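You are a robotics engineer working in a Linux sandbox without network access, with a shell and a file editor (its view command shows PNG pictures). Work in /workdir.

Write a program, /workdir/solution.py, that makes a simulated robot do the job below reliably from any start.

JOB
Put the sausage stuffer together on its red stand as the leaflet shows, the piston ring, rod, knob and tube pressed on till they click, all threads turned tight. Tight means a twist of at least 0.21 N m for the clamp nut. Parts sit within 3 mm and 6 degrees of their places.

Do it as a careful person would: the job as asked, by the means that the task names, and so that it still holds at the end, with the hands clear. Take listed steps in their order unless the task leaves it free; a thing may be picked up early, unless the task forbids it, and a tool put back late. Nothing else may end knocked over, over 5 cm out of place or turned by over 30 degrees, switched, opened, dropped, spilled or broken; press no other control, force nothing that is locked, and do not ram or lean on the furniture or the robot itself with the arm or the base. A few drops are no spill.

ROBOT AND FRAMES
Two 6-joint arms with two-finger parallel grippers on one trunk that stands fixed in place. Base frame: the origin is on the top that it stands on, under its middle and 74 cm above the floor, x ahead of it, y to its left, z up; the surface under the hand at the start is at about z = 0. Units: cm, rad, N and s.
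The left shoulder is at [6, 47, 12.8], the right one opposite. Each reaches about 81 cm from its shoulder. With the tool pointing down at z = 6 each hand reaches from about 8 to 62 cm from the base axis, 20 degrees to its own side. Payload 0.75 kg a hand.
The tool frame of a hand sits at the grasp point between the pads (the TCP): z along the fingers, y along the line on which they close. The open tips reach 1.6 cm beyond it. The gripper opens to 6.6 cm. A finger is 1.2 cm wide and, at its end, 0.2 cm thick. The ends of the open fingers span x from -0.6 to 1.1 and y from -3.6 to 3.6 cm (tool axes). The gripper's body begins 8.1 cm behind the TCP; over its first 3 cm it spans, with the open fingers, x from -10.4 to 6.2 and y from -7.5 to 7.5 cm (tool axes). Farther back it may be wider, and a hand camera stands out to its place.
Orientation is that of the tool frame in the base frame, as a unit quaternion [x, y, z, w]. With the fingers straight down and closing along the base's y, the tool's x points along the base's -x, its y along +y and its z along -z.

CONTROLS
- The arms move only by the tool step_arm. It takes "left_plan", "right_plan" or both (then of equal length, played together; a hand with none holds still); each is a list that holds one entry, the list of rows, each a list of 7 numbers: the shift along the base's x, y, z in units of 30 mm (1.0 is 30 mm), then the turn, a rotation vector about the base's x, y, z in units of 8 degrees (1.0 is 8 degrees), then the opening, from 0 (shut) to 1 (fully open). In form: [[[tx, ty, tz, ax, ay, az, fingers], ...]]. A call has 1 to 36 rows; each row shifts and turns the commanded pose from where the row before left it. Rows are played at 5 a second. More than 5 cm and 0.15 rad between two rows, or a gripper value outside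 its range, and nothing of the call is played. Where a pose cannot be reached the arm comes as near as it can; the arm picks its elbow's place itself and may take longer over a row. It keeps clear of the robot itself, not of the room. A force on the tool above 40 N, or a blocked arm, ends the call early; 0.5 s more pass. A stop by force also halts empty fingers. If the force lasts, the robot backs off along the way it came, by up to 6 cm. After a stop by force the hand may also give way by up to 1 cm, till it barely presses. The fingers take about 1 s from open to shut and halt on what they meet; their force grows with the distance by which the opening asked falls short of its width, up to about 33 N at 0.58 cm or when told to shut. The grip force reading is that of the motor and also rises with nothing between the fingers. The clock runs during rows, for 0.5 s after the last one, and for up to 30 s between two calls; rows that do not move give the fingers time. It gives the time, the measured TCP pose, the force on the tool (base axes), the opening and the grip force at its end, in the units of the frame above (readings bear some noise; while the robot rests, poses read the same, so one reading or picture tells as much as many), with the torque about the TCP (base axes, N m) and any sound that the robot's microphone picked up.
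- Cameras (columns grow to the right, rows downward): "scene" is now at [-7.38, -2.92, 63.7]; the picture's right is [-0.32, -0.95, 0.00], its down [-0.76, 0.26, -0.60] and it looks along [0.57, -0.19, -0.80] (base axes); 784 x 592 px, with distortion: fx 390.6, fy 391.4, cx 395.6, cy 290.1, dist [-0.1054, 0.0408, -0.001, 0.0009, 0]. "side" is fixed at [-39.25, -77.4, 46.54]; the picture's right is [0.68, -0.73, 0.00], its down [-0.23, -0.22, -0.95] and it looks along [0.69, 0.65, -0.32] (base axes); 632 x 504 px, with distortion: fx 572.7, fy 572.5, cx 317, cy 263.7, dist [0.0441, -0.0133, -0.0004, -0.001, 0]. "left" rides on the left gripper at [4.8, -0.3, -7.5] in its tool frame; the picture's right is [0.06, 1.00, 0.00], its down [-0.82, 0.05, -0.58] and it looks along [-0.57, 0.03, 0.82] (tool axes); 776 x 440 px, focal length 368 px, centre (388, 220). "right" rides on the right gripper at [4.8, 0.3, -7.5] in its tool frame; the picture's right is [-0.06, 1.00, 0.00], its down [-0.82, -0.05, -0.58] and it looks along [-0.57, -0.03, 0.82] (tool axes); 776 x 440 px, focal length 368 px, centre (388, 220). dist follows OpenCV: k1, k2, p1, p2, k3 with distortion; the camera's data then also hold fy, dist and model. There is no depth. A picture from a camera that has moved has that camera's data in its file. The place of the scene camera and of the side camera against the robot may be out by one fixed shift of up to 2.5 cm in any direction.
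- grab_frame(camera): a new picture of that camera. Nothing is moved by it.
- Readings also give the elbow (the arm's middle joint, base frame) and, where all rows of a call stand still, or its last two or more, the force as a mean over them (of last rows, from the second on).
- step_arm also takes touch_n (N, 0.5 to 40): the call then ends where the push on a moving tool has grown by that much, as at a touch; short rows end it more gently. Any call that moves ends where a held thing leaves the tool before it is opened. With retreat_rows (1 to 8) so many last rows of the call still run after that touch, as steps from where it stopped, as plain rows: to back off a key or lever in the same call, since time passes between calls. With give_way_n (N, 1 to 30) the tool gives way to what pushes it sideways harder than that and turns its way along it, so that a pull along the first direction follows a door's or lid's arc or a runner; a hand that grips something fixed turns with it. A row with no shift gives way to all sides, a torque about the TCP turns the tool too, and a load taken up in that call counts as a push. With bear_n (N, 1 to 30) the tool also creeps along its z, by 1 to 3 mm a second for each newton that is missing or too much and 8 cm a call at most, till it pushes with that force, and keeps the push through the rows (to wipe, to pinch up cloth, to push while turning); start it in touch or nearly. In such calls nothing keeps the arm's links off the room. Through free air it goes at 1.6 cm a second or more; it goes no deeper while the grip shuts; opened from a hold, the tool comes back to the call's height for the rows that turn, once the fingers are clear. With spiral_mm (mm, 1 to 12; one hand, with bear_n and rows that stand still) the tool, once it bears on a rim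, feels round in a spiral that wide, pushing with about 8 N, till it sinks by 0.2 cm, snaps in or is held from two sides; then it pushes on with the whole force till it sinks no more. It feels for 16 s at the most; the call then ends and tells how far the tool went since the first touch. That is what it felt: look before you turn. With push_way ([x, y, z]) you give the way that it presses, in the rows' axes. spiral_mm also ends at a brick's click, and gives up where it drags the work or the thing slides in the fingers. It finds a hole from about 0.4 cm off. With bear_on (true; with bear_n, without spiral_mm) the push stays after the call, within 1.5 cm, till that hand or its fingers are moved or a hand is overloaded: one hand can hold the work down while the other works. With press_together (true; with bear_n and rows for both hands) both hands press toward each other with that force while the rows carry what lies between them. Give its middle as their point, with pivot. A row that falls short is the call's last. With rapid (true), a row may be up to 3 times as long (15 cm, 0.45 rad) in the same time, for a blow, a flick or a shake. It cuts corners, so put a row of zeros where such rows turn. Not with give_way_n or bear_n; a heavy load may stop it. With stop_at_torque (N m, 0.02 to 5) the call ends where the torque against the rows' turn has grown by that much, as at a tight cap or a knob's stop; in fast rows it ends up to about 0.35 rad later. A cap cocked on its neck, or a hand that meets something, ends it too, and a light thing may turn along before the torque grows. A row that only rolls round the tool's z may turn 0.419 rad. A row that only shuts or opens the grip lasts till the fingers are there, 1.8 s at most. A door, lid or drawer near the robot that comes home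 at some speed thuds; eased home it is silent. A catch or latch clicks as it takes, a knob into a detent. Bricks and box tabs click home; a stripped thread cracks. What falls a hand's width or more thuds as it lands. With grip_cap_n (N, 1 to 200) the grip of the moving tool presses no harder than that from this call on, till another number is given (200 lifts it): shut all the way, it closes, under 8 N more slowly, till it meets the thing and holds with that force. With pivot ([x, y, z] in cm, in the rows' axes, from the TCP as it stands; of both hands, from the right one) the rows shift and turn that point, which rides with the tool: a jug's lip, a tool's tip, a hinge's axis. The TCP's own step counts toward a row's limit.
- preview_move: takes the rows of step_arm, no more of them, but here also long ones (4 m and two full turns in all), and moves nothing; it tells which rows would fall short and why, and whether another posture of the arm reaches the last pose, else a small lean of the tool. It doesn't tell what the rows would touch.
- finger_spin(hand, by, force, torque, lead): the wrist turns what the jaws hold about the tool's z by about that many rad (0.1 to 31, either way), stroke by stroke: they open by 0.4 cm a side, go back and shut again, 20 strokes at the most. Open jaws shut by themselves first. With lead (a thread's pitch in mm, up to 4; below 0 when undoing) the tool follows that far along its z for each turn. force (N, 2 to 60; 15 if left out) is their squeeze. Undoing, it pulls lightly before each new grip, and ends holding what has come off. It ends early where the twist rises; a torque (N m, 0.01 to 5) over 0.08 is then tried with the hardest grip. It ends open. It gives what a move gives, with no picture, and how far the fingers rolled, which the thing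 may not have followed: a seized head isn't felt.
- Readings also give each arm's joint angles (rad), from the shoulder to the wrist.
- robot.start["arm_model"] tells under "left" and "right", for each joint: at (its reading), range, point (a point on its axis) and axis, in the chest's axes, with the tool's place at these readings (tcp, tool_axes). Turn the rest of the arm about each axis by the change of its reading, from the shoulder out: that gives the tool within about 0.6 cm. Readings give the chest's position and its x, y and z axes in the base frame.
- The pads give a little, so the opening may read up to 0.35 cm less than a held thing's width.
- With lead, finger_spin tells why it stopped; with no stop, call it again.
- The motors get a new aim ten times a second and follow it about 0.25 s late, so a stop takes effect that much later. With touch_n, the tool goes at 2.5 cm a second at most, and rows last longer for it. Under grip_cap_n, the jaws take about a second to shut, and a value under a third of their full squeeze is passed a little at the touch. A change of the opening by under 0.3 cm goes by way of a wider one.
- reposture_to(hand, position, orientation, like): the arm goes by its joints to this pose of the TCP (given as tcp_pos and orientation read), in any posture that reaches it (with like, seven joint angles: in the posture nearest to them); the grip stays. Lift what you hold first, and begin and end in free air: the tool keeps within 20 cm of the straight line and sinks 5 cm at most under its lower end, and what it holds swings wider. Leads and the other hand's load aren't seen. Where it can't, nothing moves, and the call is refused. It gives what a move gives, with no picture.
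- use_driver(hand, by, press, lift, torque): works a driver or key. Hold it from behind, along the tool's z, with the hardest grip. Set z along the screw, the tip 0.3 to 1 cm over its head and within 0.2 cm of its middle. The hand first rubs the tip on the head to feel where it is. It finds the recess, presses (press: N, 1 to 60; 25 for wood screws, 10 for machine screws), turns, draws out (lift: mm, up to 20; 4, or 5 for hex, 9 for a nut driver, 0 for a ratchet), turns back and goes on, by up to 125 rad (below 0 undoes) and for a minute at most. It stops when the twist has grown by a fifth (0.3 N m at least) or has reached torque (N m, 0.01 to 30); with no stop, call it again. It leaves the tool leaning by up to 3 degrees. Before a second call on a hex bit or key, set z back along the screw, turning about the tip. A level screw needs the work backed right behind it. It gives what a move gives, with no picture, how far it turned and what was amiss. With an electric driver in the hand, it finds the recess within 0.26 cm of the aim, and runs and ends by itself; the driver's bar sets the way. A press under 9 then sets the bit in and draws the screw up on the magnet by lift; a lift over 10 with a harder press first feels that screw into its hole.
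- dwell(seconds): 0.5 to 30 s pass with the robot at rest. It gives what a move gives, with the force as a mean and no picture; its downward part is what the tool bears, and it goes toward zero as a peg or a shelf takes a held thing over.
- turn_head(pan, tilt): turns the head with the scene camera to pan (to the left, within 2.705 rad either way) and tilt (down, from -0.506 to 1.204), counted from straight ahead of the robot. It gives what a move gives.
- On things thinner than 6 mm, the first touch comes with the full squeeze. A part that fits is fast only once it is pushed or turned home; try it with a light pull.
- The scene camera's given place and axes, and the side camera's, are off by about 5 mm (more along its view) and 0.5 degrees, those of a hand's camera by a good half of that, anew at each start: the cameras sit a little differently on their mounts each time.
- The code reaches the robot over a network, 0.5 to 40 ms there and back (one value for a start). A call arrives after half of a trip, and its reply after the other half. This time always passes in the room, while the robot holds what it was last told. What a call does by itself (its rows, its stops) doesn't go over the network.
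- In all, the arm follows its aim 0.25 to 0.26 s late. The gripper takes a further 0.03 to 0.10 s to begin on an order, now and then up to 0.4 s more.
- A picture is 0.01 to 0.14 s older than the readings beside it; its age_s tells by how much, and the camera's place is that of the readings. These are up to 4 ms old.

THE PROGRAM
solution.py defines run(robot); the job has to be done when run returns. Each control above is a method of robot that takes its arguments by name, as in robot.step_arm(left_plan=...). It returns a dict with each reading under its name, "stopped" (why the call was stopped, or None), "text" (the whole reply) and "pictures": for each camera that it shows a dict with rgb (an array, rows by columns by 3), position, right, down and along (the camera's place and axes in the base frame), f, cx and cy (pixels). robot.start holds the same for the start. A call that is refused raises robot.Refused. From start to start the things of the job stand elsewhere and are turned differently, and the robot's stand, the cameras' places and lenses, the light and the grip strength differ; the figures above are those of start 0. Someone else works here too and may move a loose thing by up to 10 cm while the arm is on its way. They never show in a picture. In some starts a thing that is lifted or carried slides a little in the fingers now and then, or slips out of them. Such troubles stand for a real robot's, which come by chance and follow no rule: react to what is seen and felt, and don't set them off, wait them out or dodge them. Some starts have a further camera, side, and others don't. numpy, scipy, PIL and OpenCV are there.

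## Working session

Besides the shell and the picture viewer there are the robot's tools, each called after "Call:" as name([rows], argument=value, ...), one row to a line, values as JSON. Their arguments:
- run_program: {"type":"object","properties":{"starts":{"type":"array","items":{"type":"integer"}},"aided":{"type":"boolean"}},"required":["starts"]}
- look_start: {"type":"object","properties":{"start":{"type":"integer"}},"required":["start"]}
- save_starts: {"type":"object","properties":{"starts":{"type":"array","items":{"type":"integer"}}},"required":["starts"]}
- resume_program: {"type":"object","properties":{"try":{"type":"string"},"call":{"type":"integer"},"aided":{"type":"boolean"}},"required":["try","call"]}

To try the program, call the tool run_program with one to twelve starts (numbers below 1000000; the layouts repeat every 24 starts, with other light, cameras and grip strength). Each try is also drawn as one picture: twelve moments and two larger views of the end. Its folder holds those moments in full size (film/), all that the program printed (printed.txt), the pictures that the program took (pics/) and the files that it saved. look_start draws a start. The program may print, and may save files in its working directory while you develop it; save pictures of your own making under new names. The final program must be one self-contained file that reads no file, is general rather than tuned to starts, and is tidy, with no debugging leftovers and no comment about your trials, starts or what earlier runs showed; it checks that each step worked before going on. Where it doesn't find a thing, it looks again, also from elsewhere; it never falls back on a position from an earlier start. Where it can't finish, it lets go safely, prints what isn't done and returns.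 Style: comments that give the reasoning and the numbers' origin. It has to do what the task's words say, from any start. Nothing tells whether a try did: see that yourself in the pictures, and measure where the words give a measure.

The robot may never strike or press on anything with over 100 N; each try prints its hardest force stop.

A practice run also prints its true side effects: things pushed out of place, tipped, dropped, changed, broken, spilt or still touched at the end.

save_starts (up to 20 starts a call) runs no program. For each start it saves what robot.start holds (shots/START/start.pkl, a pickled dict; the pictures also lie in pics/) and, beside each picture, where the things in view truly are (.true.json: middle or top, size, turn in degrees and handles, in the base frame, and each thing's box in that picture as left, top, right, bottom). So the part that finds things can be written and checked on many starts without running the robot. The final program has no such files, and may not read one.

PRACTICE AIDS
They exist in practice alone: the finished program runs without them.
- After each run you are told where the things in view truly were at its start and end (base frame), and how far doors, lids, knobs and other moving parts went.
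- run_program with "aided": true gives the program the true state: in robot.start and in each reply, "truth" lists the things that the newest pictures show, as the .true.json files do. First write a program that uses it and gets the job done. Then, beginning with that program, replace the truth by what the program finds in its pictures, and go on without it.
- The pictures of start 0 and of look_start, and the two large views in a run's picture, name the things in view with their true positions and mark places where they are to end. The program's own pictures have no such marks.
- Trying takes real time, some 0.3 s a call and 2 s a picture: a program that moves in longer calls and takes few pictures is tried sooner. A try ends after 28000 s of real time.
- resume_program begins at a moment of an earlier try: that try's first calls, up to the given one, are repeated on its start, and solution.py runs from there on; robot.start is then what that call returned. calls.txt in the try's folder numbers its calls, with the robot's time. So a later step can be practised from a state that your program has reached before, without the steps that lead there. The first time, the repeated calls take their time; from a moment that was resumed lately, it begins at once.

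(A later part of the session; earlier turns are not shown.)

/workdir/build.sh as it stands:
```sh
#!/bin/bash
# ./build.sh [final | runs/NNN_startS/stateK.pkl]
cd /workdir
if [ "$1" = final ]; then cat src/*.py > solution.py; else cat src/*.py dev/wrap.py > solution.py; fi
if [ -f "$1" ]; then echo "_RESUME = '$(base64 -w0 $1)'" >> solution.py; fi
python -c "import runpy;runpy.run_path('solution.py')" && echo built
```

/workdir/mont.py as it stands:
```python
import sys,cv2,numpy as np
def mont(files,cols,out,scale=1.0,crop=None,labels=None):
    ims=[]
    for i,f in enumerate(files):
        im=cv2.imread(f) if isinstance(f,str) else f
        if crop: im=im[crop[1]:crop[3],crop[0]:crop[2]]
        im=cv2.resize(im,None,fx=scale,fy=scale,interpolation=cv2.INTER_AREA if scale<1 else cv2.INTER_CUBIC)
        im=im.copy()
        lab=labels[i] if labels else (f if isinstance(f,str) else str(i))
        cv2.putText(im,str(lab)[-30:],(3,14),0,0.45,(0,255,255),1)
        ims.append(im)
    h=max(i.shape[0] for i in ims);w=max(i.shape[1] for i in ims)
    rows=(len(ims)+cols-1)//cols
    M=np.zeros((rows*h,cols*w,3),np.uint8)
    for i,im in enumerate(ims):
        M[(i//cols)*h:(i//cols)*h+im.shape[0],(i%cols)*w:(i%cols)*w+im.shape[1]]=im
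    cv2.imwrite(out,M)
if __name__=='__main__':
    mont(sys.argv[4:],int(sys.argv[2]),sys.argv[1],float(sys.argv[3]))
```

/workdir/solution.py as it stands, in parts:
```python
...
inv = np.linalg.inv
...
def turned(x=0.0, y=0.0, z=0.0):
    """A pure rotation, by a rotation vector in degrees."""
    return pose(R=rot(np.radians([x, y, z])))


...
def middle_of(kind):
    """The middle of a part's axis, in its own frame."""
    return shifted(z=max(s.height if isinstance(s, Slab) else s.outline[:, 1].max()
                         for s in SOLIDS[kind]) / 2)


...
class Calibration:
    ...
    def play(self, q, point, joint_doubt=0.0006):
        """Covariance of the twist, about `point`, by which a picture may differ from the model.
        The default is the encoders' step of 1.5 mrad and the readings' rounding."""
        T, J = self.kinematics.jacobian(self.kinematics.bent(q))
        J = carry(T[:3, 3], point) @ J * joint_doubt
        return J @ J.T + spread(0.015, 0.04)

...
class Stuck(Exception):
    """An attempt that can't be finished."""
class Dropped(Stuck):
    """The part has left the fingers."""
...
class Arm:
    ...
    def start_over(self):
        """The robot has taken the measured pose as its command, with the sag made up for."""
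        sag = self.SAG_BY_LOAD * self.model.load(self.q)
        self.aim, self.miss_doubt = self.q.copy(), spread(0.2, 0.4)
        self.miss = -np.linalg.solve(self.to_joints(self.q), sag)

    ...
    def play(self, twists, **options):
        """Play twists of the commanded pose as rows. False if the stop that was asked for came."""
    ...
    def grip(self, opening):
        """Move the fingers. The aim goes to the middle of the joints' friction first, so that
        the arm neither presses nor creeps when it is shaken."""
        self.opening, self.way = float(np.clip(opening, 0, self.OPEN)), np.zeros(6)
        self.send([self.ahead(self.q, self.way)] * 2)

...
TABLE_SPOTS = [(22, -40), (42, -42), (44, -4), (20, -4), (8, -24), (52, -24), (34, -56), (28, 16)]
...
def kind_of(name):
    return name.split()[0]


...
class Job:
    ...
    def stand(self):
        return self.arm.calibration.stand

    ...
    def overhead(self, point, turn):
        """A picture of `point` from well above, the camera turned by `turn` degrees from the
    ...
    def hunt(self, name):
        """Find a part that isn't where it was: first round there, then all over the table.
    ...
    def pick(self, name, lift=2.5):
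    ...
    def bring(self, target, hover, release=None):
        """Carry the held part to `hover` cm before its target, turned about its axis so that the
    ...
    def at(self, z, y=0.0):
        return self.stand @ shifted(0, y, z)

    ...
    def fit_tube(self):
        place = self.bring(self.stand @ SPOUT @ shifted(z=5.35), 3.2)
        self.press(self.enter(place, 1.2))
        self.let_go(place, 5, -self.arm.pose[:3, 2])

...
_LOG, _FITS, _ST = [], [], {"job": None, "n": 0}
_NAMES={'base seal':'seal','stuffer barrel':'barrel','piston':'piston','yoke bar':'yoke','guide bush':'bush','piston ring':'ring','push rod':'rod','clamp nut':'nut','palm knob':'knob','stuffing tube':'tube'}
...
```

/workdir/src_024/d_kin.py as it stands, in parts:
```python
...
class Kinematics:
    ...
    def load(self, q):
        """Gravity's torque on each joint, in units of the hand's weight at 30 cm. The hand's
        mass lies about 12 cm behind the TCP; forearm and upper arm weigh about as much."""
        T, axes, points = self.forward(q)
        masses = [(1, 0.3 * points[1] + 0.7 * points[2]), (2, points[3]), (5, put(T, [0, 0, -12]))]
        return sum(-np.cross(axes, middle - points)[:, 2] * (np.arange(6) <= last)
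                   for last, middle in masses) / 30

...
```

```bash
cd /workdir && cat dev/slides.py | head -40; grep -l "left the tool" runs/02*/trace.txt; grep -h -B0 "left the tool" runs/02*/trace.txt | cut -c1-200; for r in runs/021* runs/024* runs/025*; do grep -H "SLID" $r/trace.txt | cut -c1-120; done | head -70
```

```text
import sys,re,glob,ast,numpy as np,collections
np.set_printoptions(precision=2,suppress=True)
S=collections.defaultdict(list)
for run in sorted(sum([glob.glob('/workdir/runs/'+a+'*') for a in sys.argv[1:]],[])):
    k=9
    for l in open(run+'/trace.txt'):
        if l.startswith('> bring'): k=0
        m=re.match(r"\s+#(\d+) pic truth (.*believed.*)",l)
        if m:
            k+=1;v=ast.literal_eval(m.group(2))
            if k==2 and len(v)>1:
                b=np.array(v[-1][1]);w=lambda d:np.r_[(d[:2]+2.5)%5-2.5,d[2]]
                t=min(v[:-1],key=lambda t:np.linalg.norm(w(np.array(t[1])-b)));d=w(np.array(t[1])-b);S[t[0]].append(d)
                if np.linalg.norm(d)>.33: print(run[-12:],m.group(1),t[0],d,t[2])
for k,v in S.items(): print(k,len(v),np.median(v,0),np.std(v,0))
runs/025_start115/trace.txt
  #74 t124.8 step r27  p[31.36, -15.77, 22.13] F[-5.0, -7.6, -6.3] Mz0.01 q6 -0.026 w0.35 g0.1 heard: thud | stopped in row 26 (right hand): the held thing left the tool; the commanded pose is now the
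runs/024_start100/trace.txt:    SLID nut 1 mm[0.81 0.35 0.3 ] deg[-0.03  4.35  0.03]
runs/024_start101/trace.txt:    SLID seal mm[-1.26 -0.23 -1.7 ] deg[ 0.2  -0.11  0.03]
runs/024_start101/trace.txt:    SLID barrel mm[-2.    0.22 -3.22] deg[-0.19 -0.28  0.07]
runs/024_start101/trace.txt:    SLID knob mm[-0.83  0.05 -2.76] deg[ 0.12 -2.37  0.13]
runs/024_start101/trace.txt:    SLID tube mm[-2.3  -0.77 -1.77] deg[ 0.12 -0.26  0.39]
runs/024_start102/trace.txt:    SLID bush mm[-5.31 -0.09 -5.82] deg[ 0.01 -0.13 -0.53]
runs/024_start102/trace.txt:    SLID bush mm[ 0.22  0.05 -0.54] deg[ 0.   -0.23 -0.27]
runs/024_start102/trace.txt:    SLID bush mm[ 0.07 -0.02  0.22] deg[-0.    0.83  0.26]
runs/024_start102/trace.txt:    SLID nut 1 mm[-2.82  0.13 -1.28] deg[  0.01 -11.08   0.36]
runs/024_start104/trace.txt:    SLID bush mm[1.09 0.26 0.65] deg[ 0.   -0.04  0.03]
runs/024_start104/trace.txt:    SLID tube mm[-1.13 -0.59 -0.53] deg[ 0.47 -1.41  0.78]
runs/024_start104/trace.txt:    SLID tube mm[-0.55 -0.07 -0.94] deg[ 0.04 -1.35  0.07]
runs/024_start107/trace.txt:    SLID ring mm[ 0.51  0.25 -1.42] deg[-0.55  5.3   2.44]
runs/024_start107/trace.txt:    SLID ring mm[-0.26 -0.04 -0.29] deg[-0.19 -4.04  0.29]
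runs/024_start107/trace.txt:    SLID ring mm[ 0.2  -0.01 -0.16] deg[-0.46  2.04  1.03]
runs/024_start107/trace.txt:    SLID ring mm[ 0.32  0.01 -0.22] deg[-0.2   4.39  2.7 ]
runs/024_start107/trace.txt:    SLID ring mm[-0.18  0.1   0.17] deg[-0.31 -0.95  1.71]
runs/024_start107/trace.txt:    SLID ring mm[-0.69 -0.3  -0.6 ] deg[ 0.09 -9.42  0.52]
runs/024_start107/trace.txt:    SLID rod mm[1.35 0.01 0.68] deg[ 0.04 -0.03  0.02]
runs/024_start107/trace.txt:    SLID barrel mm[ 6.09 -1.05 -2.64] deg[ 0.59  3.68 -0.41]
runs/024_start107/trace.txt:    SLID barrel mm[ 4.31 -0.62 -2.11] deg[ 0.35  2.98 -0.26]
runs/024_start107/trace.txt:    SLID barrel mm[ 3.41 -0.38 -1.94] deg[ 0.21  2.46 -0.13]
runs/024_start107/trace.txt:    SLID barrel mm[ 5.12 -0.49 -3.22] deg[ 0.25  3.72 -0.13]
runs/024_start107/trace.txt:    SLID barrel mm[ 4.31 -0.25 -3.07] deg[ 0.16  3.29 -0.02]
runs/024_start107/trace.txt:    SLID barrel mm[ 4.44  0.04 -3.59] deg[0.08 3.53 0.13]
runs/024_start107/trace.txt:    SLID barrel mm[ 4.38  0.   -4.21] deg[0.1  3.85 0.11]
runs/024_start107/trace.txt:    SLID barrel mm[ 3.93 -0.02 -3.99] deg[0.09 3.42 0.08]
runs/024_start107/trace.txt:    SLID barrel mm[ 3.94  0.48 -4.9 ] deg[-0.03  3.87  0.38]
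runs/024_start107/trace.txt:    SLID barrel mm[ 3.06  0.33 -4.3 ] deg[-0.01  3.32  0.26]
runs/024_start107/trace.txt:    SLID barrel mm[ 2.23  0.35 -3.46] deg[-0.02  2.54  0.24]
runs/024_start107/trace.txt:    SLID barrel mm[ 2.69  0.56 -4.7 ] deg[-0.07  3.39  0.39]
runs/024_start107/trace.txt:    SLID barrel mm[ 2.52  0.31 -4.95] deg[-0.03  3.45  0.21]
runs/024_start107/trace.txt:    SLID barrel mm[ 2.26  0.52 -5.52] deg[-0.06  3.75  0.31]
runs/024_start107/trace.txt:    SLID barrel mm[ 0.98 -0.04 -2.34] deg[ 0.05  1.49 -0.05]
runs/024_start107/trace.txt:    SLID barrel mm[ 0.19 -0.06  0.7 ] deg[ 0.11 -0.3  -0.  ]
runs/024_start107/trace.txt:    SLID barrel mm[ 5.52  0.18 -2.53] deg[-0.08  3.67  0.04]
runs/024_start107/trace.txt:    SLID barrel mm[ 4.96  0.23 -2.61] deg[-0.11  3.35  0.08]
runs/024_start107/trace.txt:    SLID barrel mm[ 1.28 -0.07 -0.8 ] deg[ 0.04  0.9  -0.05]
runs/024_start107/trace.txt:    SLID barrel mm[ 3.3   0.43 -1.95] deg[-0.17  2.31  0.19]
runs/024_start107/trace.txt:    SLID barrel mm[ 4.21  0.59 -2.65] deg[-0.26  3.03  0.28]
runs/024_start107/trace.txt:    SLID barrel mm[ 1.95  0.24 -1.37] deg[-0.13  1.45  0.12]
runs/024_start107/trace.txt:    SLID barrel mm[ 3.62  0.83 -2.73] deg[-0.35  2.76  0.4 ]
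runs/024_start107/trace.txt:    SLID barrel mm[ 1.87  0.22 -1.51] deg[-0.13  1.48  0.1 ]
runs/024_start107/trace.txt:    SLID barrel mm[ 1.99  0.24 -1.67] deg[-0.11  1.58  0.08]
runs/024_start107/trace.txt:    SLID barrel mm[ 2.54 -0.26 -2.1 ] deg[ 0.    2.07 -0.2 ]
runs/024_start107/trace.txt:    SLID barrel mm[ 5.5   0.19 -5.52] deg[-0.12  4.74  0.05]
runs/024_start107/trace.txt:    SLID yoke mm[-0.27  0.11  5.69] deg[0.19 0.53 0.56]
runs/024_start107/trace.txt:    SLID bush mm[-2.09  0.16 -4.12] deg[-0.01 -0.08  0.52]
runs/024_start107/trace.txt:    SLID nut 1 mm[ 0.9   0.08 -1.48] deg[ 0.   -1.98 -0.09]
runs/024_start107/trace.txt:    SLID nut 2 mm[-1.34 -0.   -2.58] deg[-0.    0.06  0.01]
runs/024_start107/trace.txt:    SLID nut 2 mm[ 1.99  0.09 -2.08] deg[-0.    3.49 -0.02]
runs/024_start107/trace.txt:    SLID tube mm[-0.64 -0.33 -0.73] deg[ 0.2  -0.86  0.41]
runs/024_start108/trace.txt:    SLID rod mm[0.26 0.19 2.09] deg[-0.15 -0.03 -0.02]
runs/024_start108/trace.txt:    SLID nut 1 mm[ 1.2  -0.29 -2.6 ] deg[-0.04  3.31  0.16]
runs/024_start109/trace.txt:    SLID rod mm[ 1.23 -0.78  2.1 ] deg[ 0.49  0.21 -0.  ]
runs/024_start109/trace.txt:    SLID yoke mm[-0.13  0.13  0.97] deg[-0.07  0.3  -0.19]
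runs/024_start109/trace.txt:    SLID nut 1 mm[ 1.67 -0.06 -1.62] deg[-0.    3.98  0.13]
runs/024_start109/trace.txt:    SLID nut 1 mm[ 0.76  0.1  -0.88] deg[ 0.01  2.12 -0.07]
runs/024_start110/trace.txt:    SLID ring mm[ 0.03 -0.11  3.66] deg[ 0.03  0.07 -0.01]
runs/024_start110/trace.txt:    SLID barrel mm[ 0.88 -1.01  3.58] deg[ 0.41 -0.11 -0.36]
runs/025_start102/trace.txt:    SLID nut 2 mm[-2.64 -0.04  3.05] deg[ 0.01 -0.01  0.11]
runs/025_start102/trace.txt:    SLID nut 2 mm[ 1.84  0.26 -2.09] deg[ 0.   -0.04 -0.08]
runs/025_start103/trace.txt:    SLID barrel mm[-0.79 -0.02  1.1 ] deg[ 0.11 -0.84 -0.  ]
runs/025_start103/trace.txt:    SLID nut 2 mm[ 1.2   0.24 -1.14] deg[ 0.01  4.13 -0.13]
runs/025_start107/trace.txt:    SLID barrel mm[1.08 0.08 4.  ] deg[ 0.03 -0.    0.02]
runs/025_start107/trace.txt:    SLID knob mm[-0.62  0.47  0.48] deg[-0.01  0.05 -1.48]
runs/025_start107/trace.txt:    SLID knob mm[0.08 0.48 0.28] deg[-0.02 -0.   -1.8 ]
runs/025_start112/trace.txt:    SLID ring mm[ 0.01  0.23 -0.93] deg[-0.45 10.24  5.65]
runs/025_start112/trace.txt:    SLID rod mm[ 7.68  0.61 -1.63] deg[-0.27  3.7   0.02]
runs/025_start112/trace.txt:    SLID yoke mm[ 0.57  0.25 -1.29] deg[-0.25  0.23 -0.04]
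```

View /workdir/runs/025_start115/film.png

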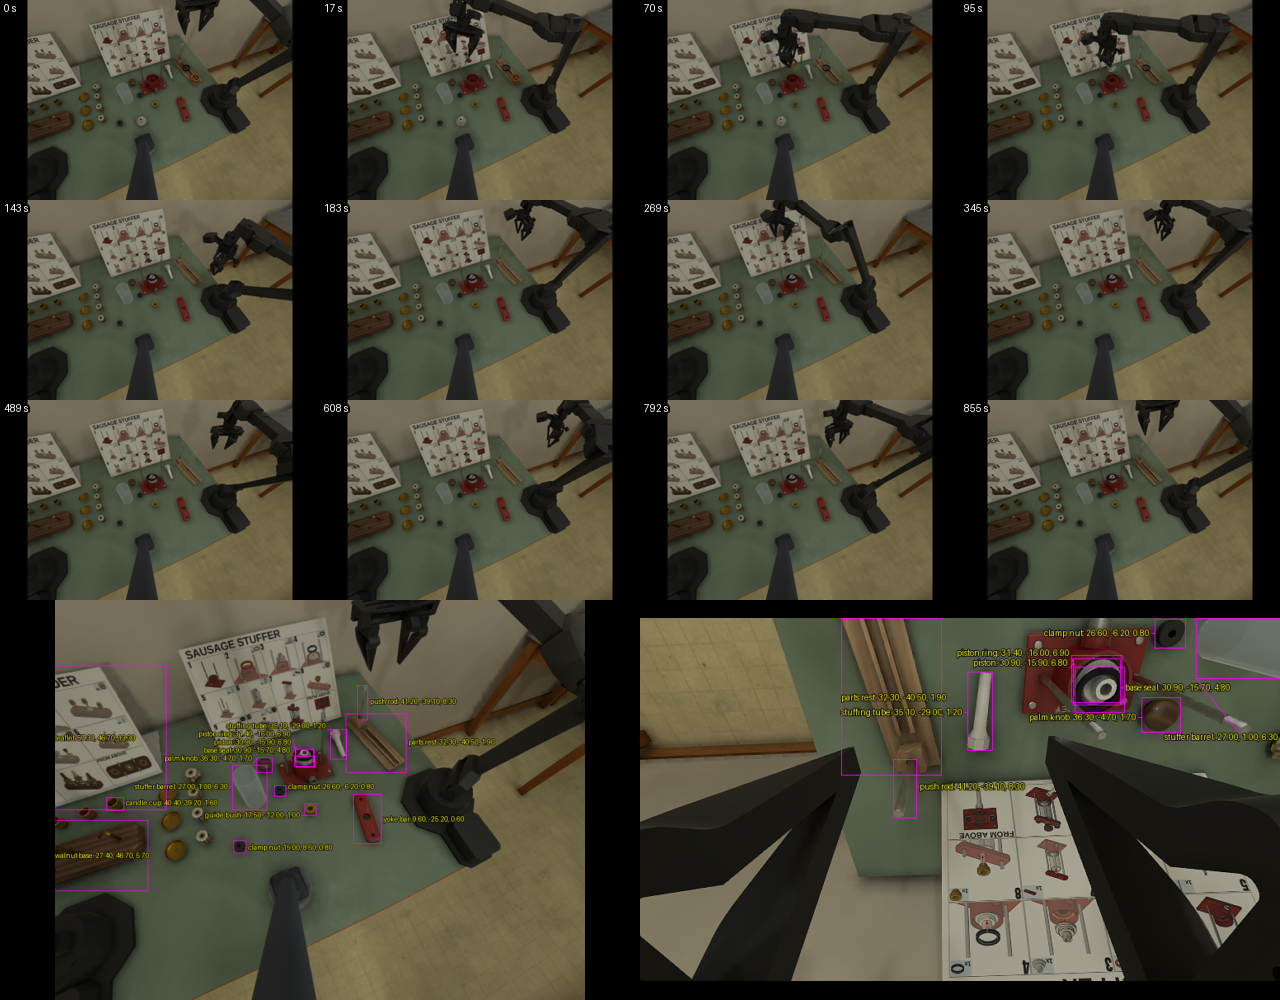

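```bash
cd /workdir && grep -H -B3 -A0 "nothing between" runs/0[12]*/trace.txt | grep -v "fit " | cut -c1-250; python dev/slides.py 020 021 024 025; ls -t runs | head -3; grep -h "thud" runs/02*/trace.txt | cut -c1-170 | head -20
```

```text
runs/024_start107/trace.txt-  #976 t1378.2 step r2  p[35.87, -10.02, 21.58] F[-0.1, 0.2, -1.0] Mz0.02 q6 2.808 w3.78 g0.0 
runs/024_start107/trace.txt-  #977 t1380.7 step r10  p[35.83, -9.94, 22.17] F[-4.0, -4.4, -2.9] Mz0.0 q6 -1.178 w3.78 g0.0 
runs/024_start107/trace.txt-  #978 t1381.7 step r2  p[35.84, -9.98, 22.48] F[-5.7, -8.3, -6.4] Mz0.06 q6 -1.18 w0.0 g25.8 
runs/024_start107/trace.txt:tighten nut 2: there is nothing between the fingers
--
runs/024_start110/trace.txt-  #49 t81.8 step r4  p[24.46, 1.72, 4.02] F[1.6, 3.5, 5.3] Mz0.01 q6 -0.129 w4.2 g0.1 
runs/024_start110/trace.txt-  #50 t83.3 step r2  p[24.51, 1.7, 3.92] F[3.3, 6.3, -0.2] Mz-0.03 q6 -0.127 w2.01 g33.1 
runs/024_start110/trace.txt-  #51 t84.4 step r3  p[24.54, 1.66, 6.46] F[-0.3, -0.6, -7.5] Mz0.01 q6 -0.127 w0.0 g0.0 
runs/024_start110/trace.txt:mount piston: there is nothing between the fingers
--
runs/025_start115/trace.txt-  #74 t124.8 step r27  p[31.36, -15.77, 22.13] F[-5.0, -7.6, -6.3] Mz0.01 q6 -0.026 w0.35 g0.1 heard: thud | stopped in row 26 (right hand): the held thing left the tool; the commanded pose is now the measured one
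runs/025_start115/trace.txt:mount ring: there is nothing between the fingers
021_start104 59 ring [ 0.04 -0.02 -0.44] 2
021_start110 126 yoke [-0.03  0.1  -0.53] 1
024_start102 776 tube [-0.02  0.17  0.3 ] 90
024_start105 474 tube [-0.33  0.11  0.02] 89
024_start110 83 ring [ 0.08 -0.02 -0.48] 0
024_start110 115 barrel [ 0.    0.15 -0.38] 1
024_start110 413 tube [-0.12 -0.32  0.07] 97
025_start102 290 nut [-0.01 -0.03  0.38] 1
025_start107 147 barrel [ 0.17  0.14 -0.5 ] 1
025_start110 409 tube [ 0.02 -0.32 -0.21] 100
025_start114 399 knob [ 0.03  0.11 -0.43] 1
seal 43 [0.05 0.   0.06] [0.05 0.05 0.05]
piston 41 [ 0.01 -0.01 -0.01] [0.04 0.03 0.05]
ring 45 [ 0.02  0.01 -0.04] [0.05 0.05 0.1 ]
rod 33 [ 0.08  0.09 -0.13] [0.04 0.05 0.07]
barrel 35 [ 0.03  0.11 -0.06] [0.07 0.07 0.1 ]
yoke 32 [ 0.02  0.11 -0.04] [0.04 0.04 0.1 ]
bush 40 [0.02 0.01 0.  ] [0.06 0.06 0.1 ]
nut 61 [-0.01 -0.01  0.08] [0.06 0.06 0.09]
knob 28 [ 0.06  0.03 -0.06] [0.04 0.06 0.09]
tube 30 [-0.02 -0.09  0.07] [0.12 0.16 0.12]
025_start112
025_start113
025_start119
  #74 t124.8 step r27  p[31.36, -15.77, 22.13] F[-5.0, -7.6, -6.3] Mz0.01 q6 -0.026 w0.35 g0.1 heard: thud | stopped in row 26 (right hand): the held thing left the tool;
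```

```bash
cd /workdir && cat dev/lib.py | head -40; python - <<'EOF'
import pickle,cv2,numpy as np
L=pickle.load(open('/workdir/runs/025_start115/log.pkl','rb'))['log']
ims=[]
for e in L:
    if e['n'] in (76,78,80,104):
        im=cv2.imdecode(e['pics']['right']['rgb'],1); ims.append(im[:,:,::-1])
        if e['n']==76: print([t for t in e['r']['truth'] if t['name']=='piston ring'])
cv2.imwrite('/workdir/v/a.png',np.vstack([np.hstack(ims[:2]),np.hstack(ims[2:])]))
EOF
```

```text
import glob,pickle,sys,os
sys.path.insert(0,'/workdir')
from mont import mont
for _f in sorted(glob.glob('/workdir/src/*.py')): exec(compile(open(_f).read(),_f,'exec'))
from scipy.spatial.transform import Rotation as Ro
np.set_printoptions(precision=2,suppress=True,linewidth=200)
def drawn(pic,bodies,s=1,gamma=.6,box=None,others=(),mask=False):
    im=(255*(pic.rgb[...,::-1]/255.)**gamma).astype(np.uint8)
    if mask: im[...,0][pic.open==0]=160
    im=cv2.resize(im,None,fx=s,fy=s,interpolation=cv2.INTER_CUBIC);U=[]
    for k,(so,T) in enumerate(bodies):
        P,n=pic.outline(so,T,[b for j,b in enumerate(bodies) if j!=k]+list(others));u=pic.project(P);U.append(u)
        for v in u: cv2.circle(im,tuple(np.round((v+.5)*s-.5).astype(int)),1 if s>2 else 0,((255,255,0),(0,255,255),(255,0,255))[k%3],-1)
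    if box is not None:
        if np.isscalar(box): c=pic.project(bodies[0][1][:3,3]) if not len(U[0]) else (U[0].min(0)+U[0].max(0))/2;box=(int(c[0]),int(c[1]),box,box)
        im=cv2.getRectSubPix(im,(2*box[2]*s,2*box[3]*s),(box[0]*s-.5,box[1]*s-.5))
    return im
NAMES={'base seal':'seal','stuffer barrel':'barrel','piston':'piston','yoke bar':'yoke','guide bush':'bush','piston ring':'ring','push rod':'rod','clamp nut':'nut','palm knob':'knob','stuffing tube':'tube'}
def true_pose(t):
    if t['name']=='stuffing tube': return shifted(*t['centre'])@turned(z=t['yaw']-90)@turned(y=t['tilt'])@shifted(z=-5)
    return shifted(*t['centre'][:2],t['foot_top_z'][0])@turned(z=t['yaw'])
def true_bodies(truth): return [(NAMES[t['name']],true_pose(t)) for t in truth if t['name'] in NAMES]
[{'name': 'piston ring', 'centre': [31.4, -16.0, 6.9], 'size': [5.2, 5.1, 0.7], 'yaw': 122.0, 'tilt': 14, 'foot_top_z': [5.6, 8.1]}]
```

View /workdir/v/a.png

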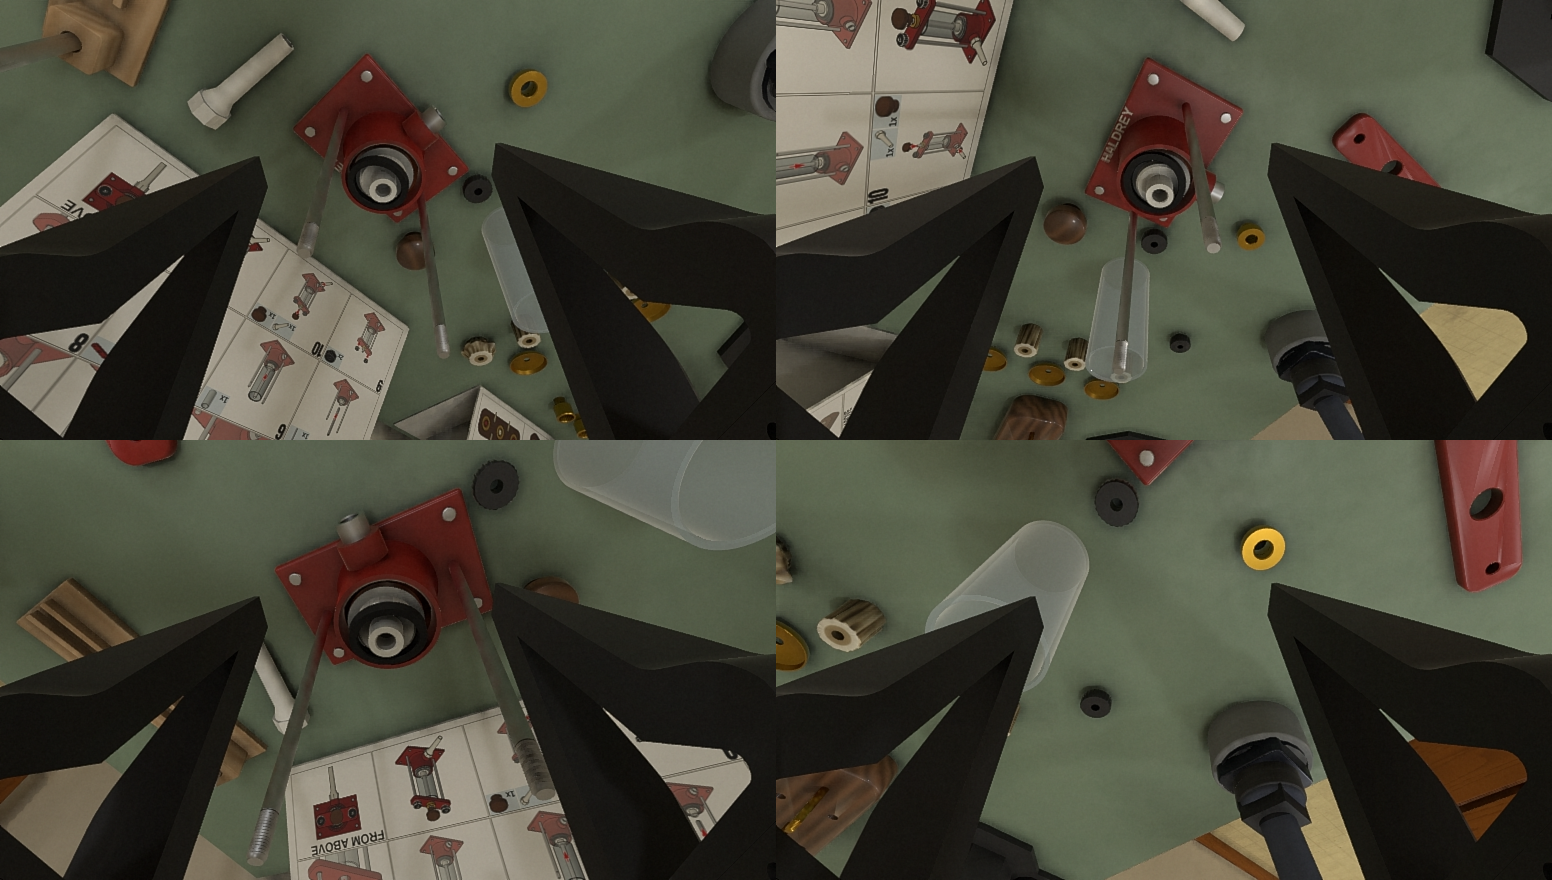

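```bash
cd /workdir && cat > dev/exp_drop.py <<'EOF'


# ======== experiment: let parts fall on purpose (not part of the final program)
_ORDER = ["seal", "piston", "ring", "yoke", "bush", "nut 1", "nut 2", "knob", "tube"]
_X = {"todo": None, "n": 0}
_carry = Job.carry_to
def _carry2(self, T):
    import sys
    if _X["todo"] is None:
        _X["dice"] = np.random.default_rng(int(abs(self.stand[0, 3]) * 1e6) % 100000)
        _X["todo"] = _PLAN(_X["dice"])
    name, arm = self.held[0], self.arm
    if sys._getframe(1).f_code.co_name != "bring" or name not in _X["todo"]:
        return _carry(self, T)
    _X["todo"].remove(name)
    u, send = _X["dice"].uniform(0.25, 1.25), arm.send
    def drop():
        arm.opening = self.opening + 0.8 if self.opening < 5.8 else 6.6
        arm.play([np.zeros(6)] * 8); arm.start_over()
        print(f"DROP {name} u {u:.2f} at {(inv(self.stand) @ arm.pose @ self.held[1])[:3, 3]}")
        raise Dropped("let fall on purpose")
    def cut(aims):
        del arm.send
        send(aims[:max(1, int(u * len(aims)))]); drop()
    if u < 1: arm.send = cut
    _carry(self, T); drop()
Job.carry_to = _carry2
_over = Job.overhead
def _over2(self, point, turn, *a):
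    out = _over(self, point, turn, *a)
    if out and _X.get("rec") is not None:
        p = out[0]; tr = _LOG[-1]["r"].get("truth") or []
        _X["rec"]["views"].append(dict(data=dict(_LOG[-1]["pics"]["right"]), camera=p.camera, mount=self.arm.calibration.mount, width=self.arm.width, table=p.table, truth=tr))
    return out
Job.overhead = _over2
_hunt = Job.hunt
def _hunt2(self, name):
    _X["n"] += 1
    rec = _X["rec"] = dict(name=name, seen=self.last_seen.get(name), views=[], parts=dict(self.parts), stand=self.stand, posts=dict(self.room.posts), foot=self.room.leaflet_foot)
    try:
        if _X.get("material"):
            for turn in 0, 70, -70: self.overhead(np.r_[self.last_seen[name], 0], turn)
            raise Stuck("material only")
        _hunt(self, name)
    finally:
        _X["rec"] = None; rec["found"] = self.parts.get(name)
        _pk.dump(rec, open(f"hunt{_X['n']}.pkl", "wb"))
        c = self.stand[:3, 3]
        tr = {str((np.round(np.array(t["centre"]) - c, 1).tolist(), t["tilt"])) for v in rec["views"] for t in v["truth"] if _NAMES.get(t["name"]) == kind_of(name)}
        F = rec["found"]
        print(f"HUNT {name} {len(rec['views'])} views truth {' '.join(tr)} found", None if F is None else ((F @ middle_of(kind_of(name)))[:3, 3] - c).round(1), None if F is None else round(np.degrees(np.arccos(np.clip(F[2, 2], -1, 1)))))
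Job.hunt = _hunt2
EOF
cat > dev/exp_drop_data.py <<'EOF'
TABLE_SPOTS_ALL = TABLE_SPOTS
def _PLAN(dice): return _ORDER[dice.choice([0, 0, 1, 1, 2, 3, 3, 4, 5, 7]):]
_att = Job.attempt
def _att3(self, step, *args):
    if _X.get("material"):
        if step == "mount" and args[0] in _X["todo"]:
            self.held = None
            for k in range(2):
                try:
                    if k == 0:
                        self.pick(args[0]); self.bring(self.at({"nut 1": 18.8, "nut 2": 18.8, "tube": 3, "yoke": 17.6, "bush": 17.6, "knob": 20}.get(args[0], 6), {"nut 1": -5.4, "nut 2": 5.4}.get(args[0], 0)) @ turned(z=90), 6) if args[0] != "tube" else self.fit_tube()
                    else: self.hunt(args[0])
                except Stuck as e:
                    print("material", args, e)
                    if self.held:
                        self.last_seen[self.held[0]] = (self.arm.pose @ self.held[1])[:2, 3]
                        if not isinstance(e, Dropped): self.arm.grip(6.6)
                    self.held = None
        return True
    if not _att(self, step, *args):
        print("FAILED", step, args); _X["material"] = True
        if self.held: self.arm.grip(6.6); self.held = None
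    return True
Job.attempt = _att3
_hunt3 = Job.hunt
def _hunt4(self, name):
    if _X.get("lost") == name: raise Stuck("given up")
    try: _hunt3(self, name)
    except Stuck: _X["lost"] = name; raise
Job.hunt = _hunt4
EOF
./build.sh && cat dev/exp_drop.py dev/exp_drop_data.py >> solution.py && python -c "import runpy;runpy.run_path('solution.py')" && echo ok
```

```text
built
ok
```

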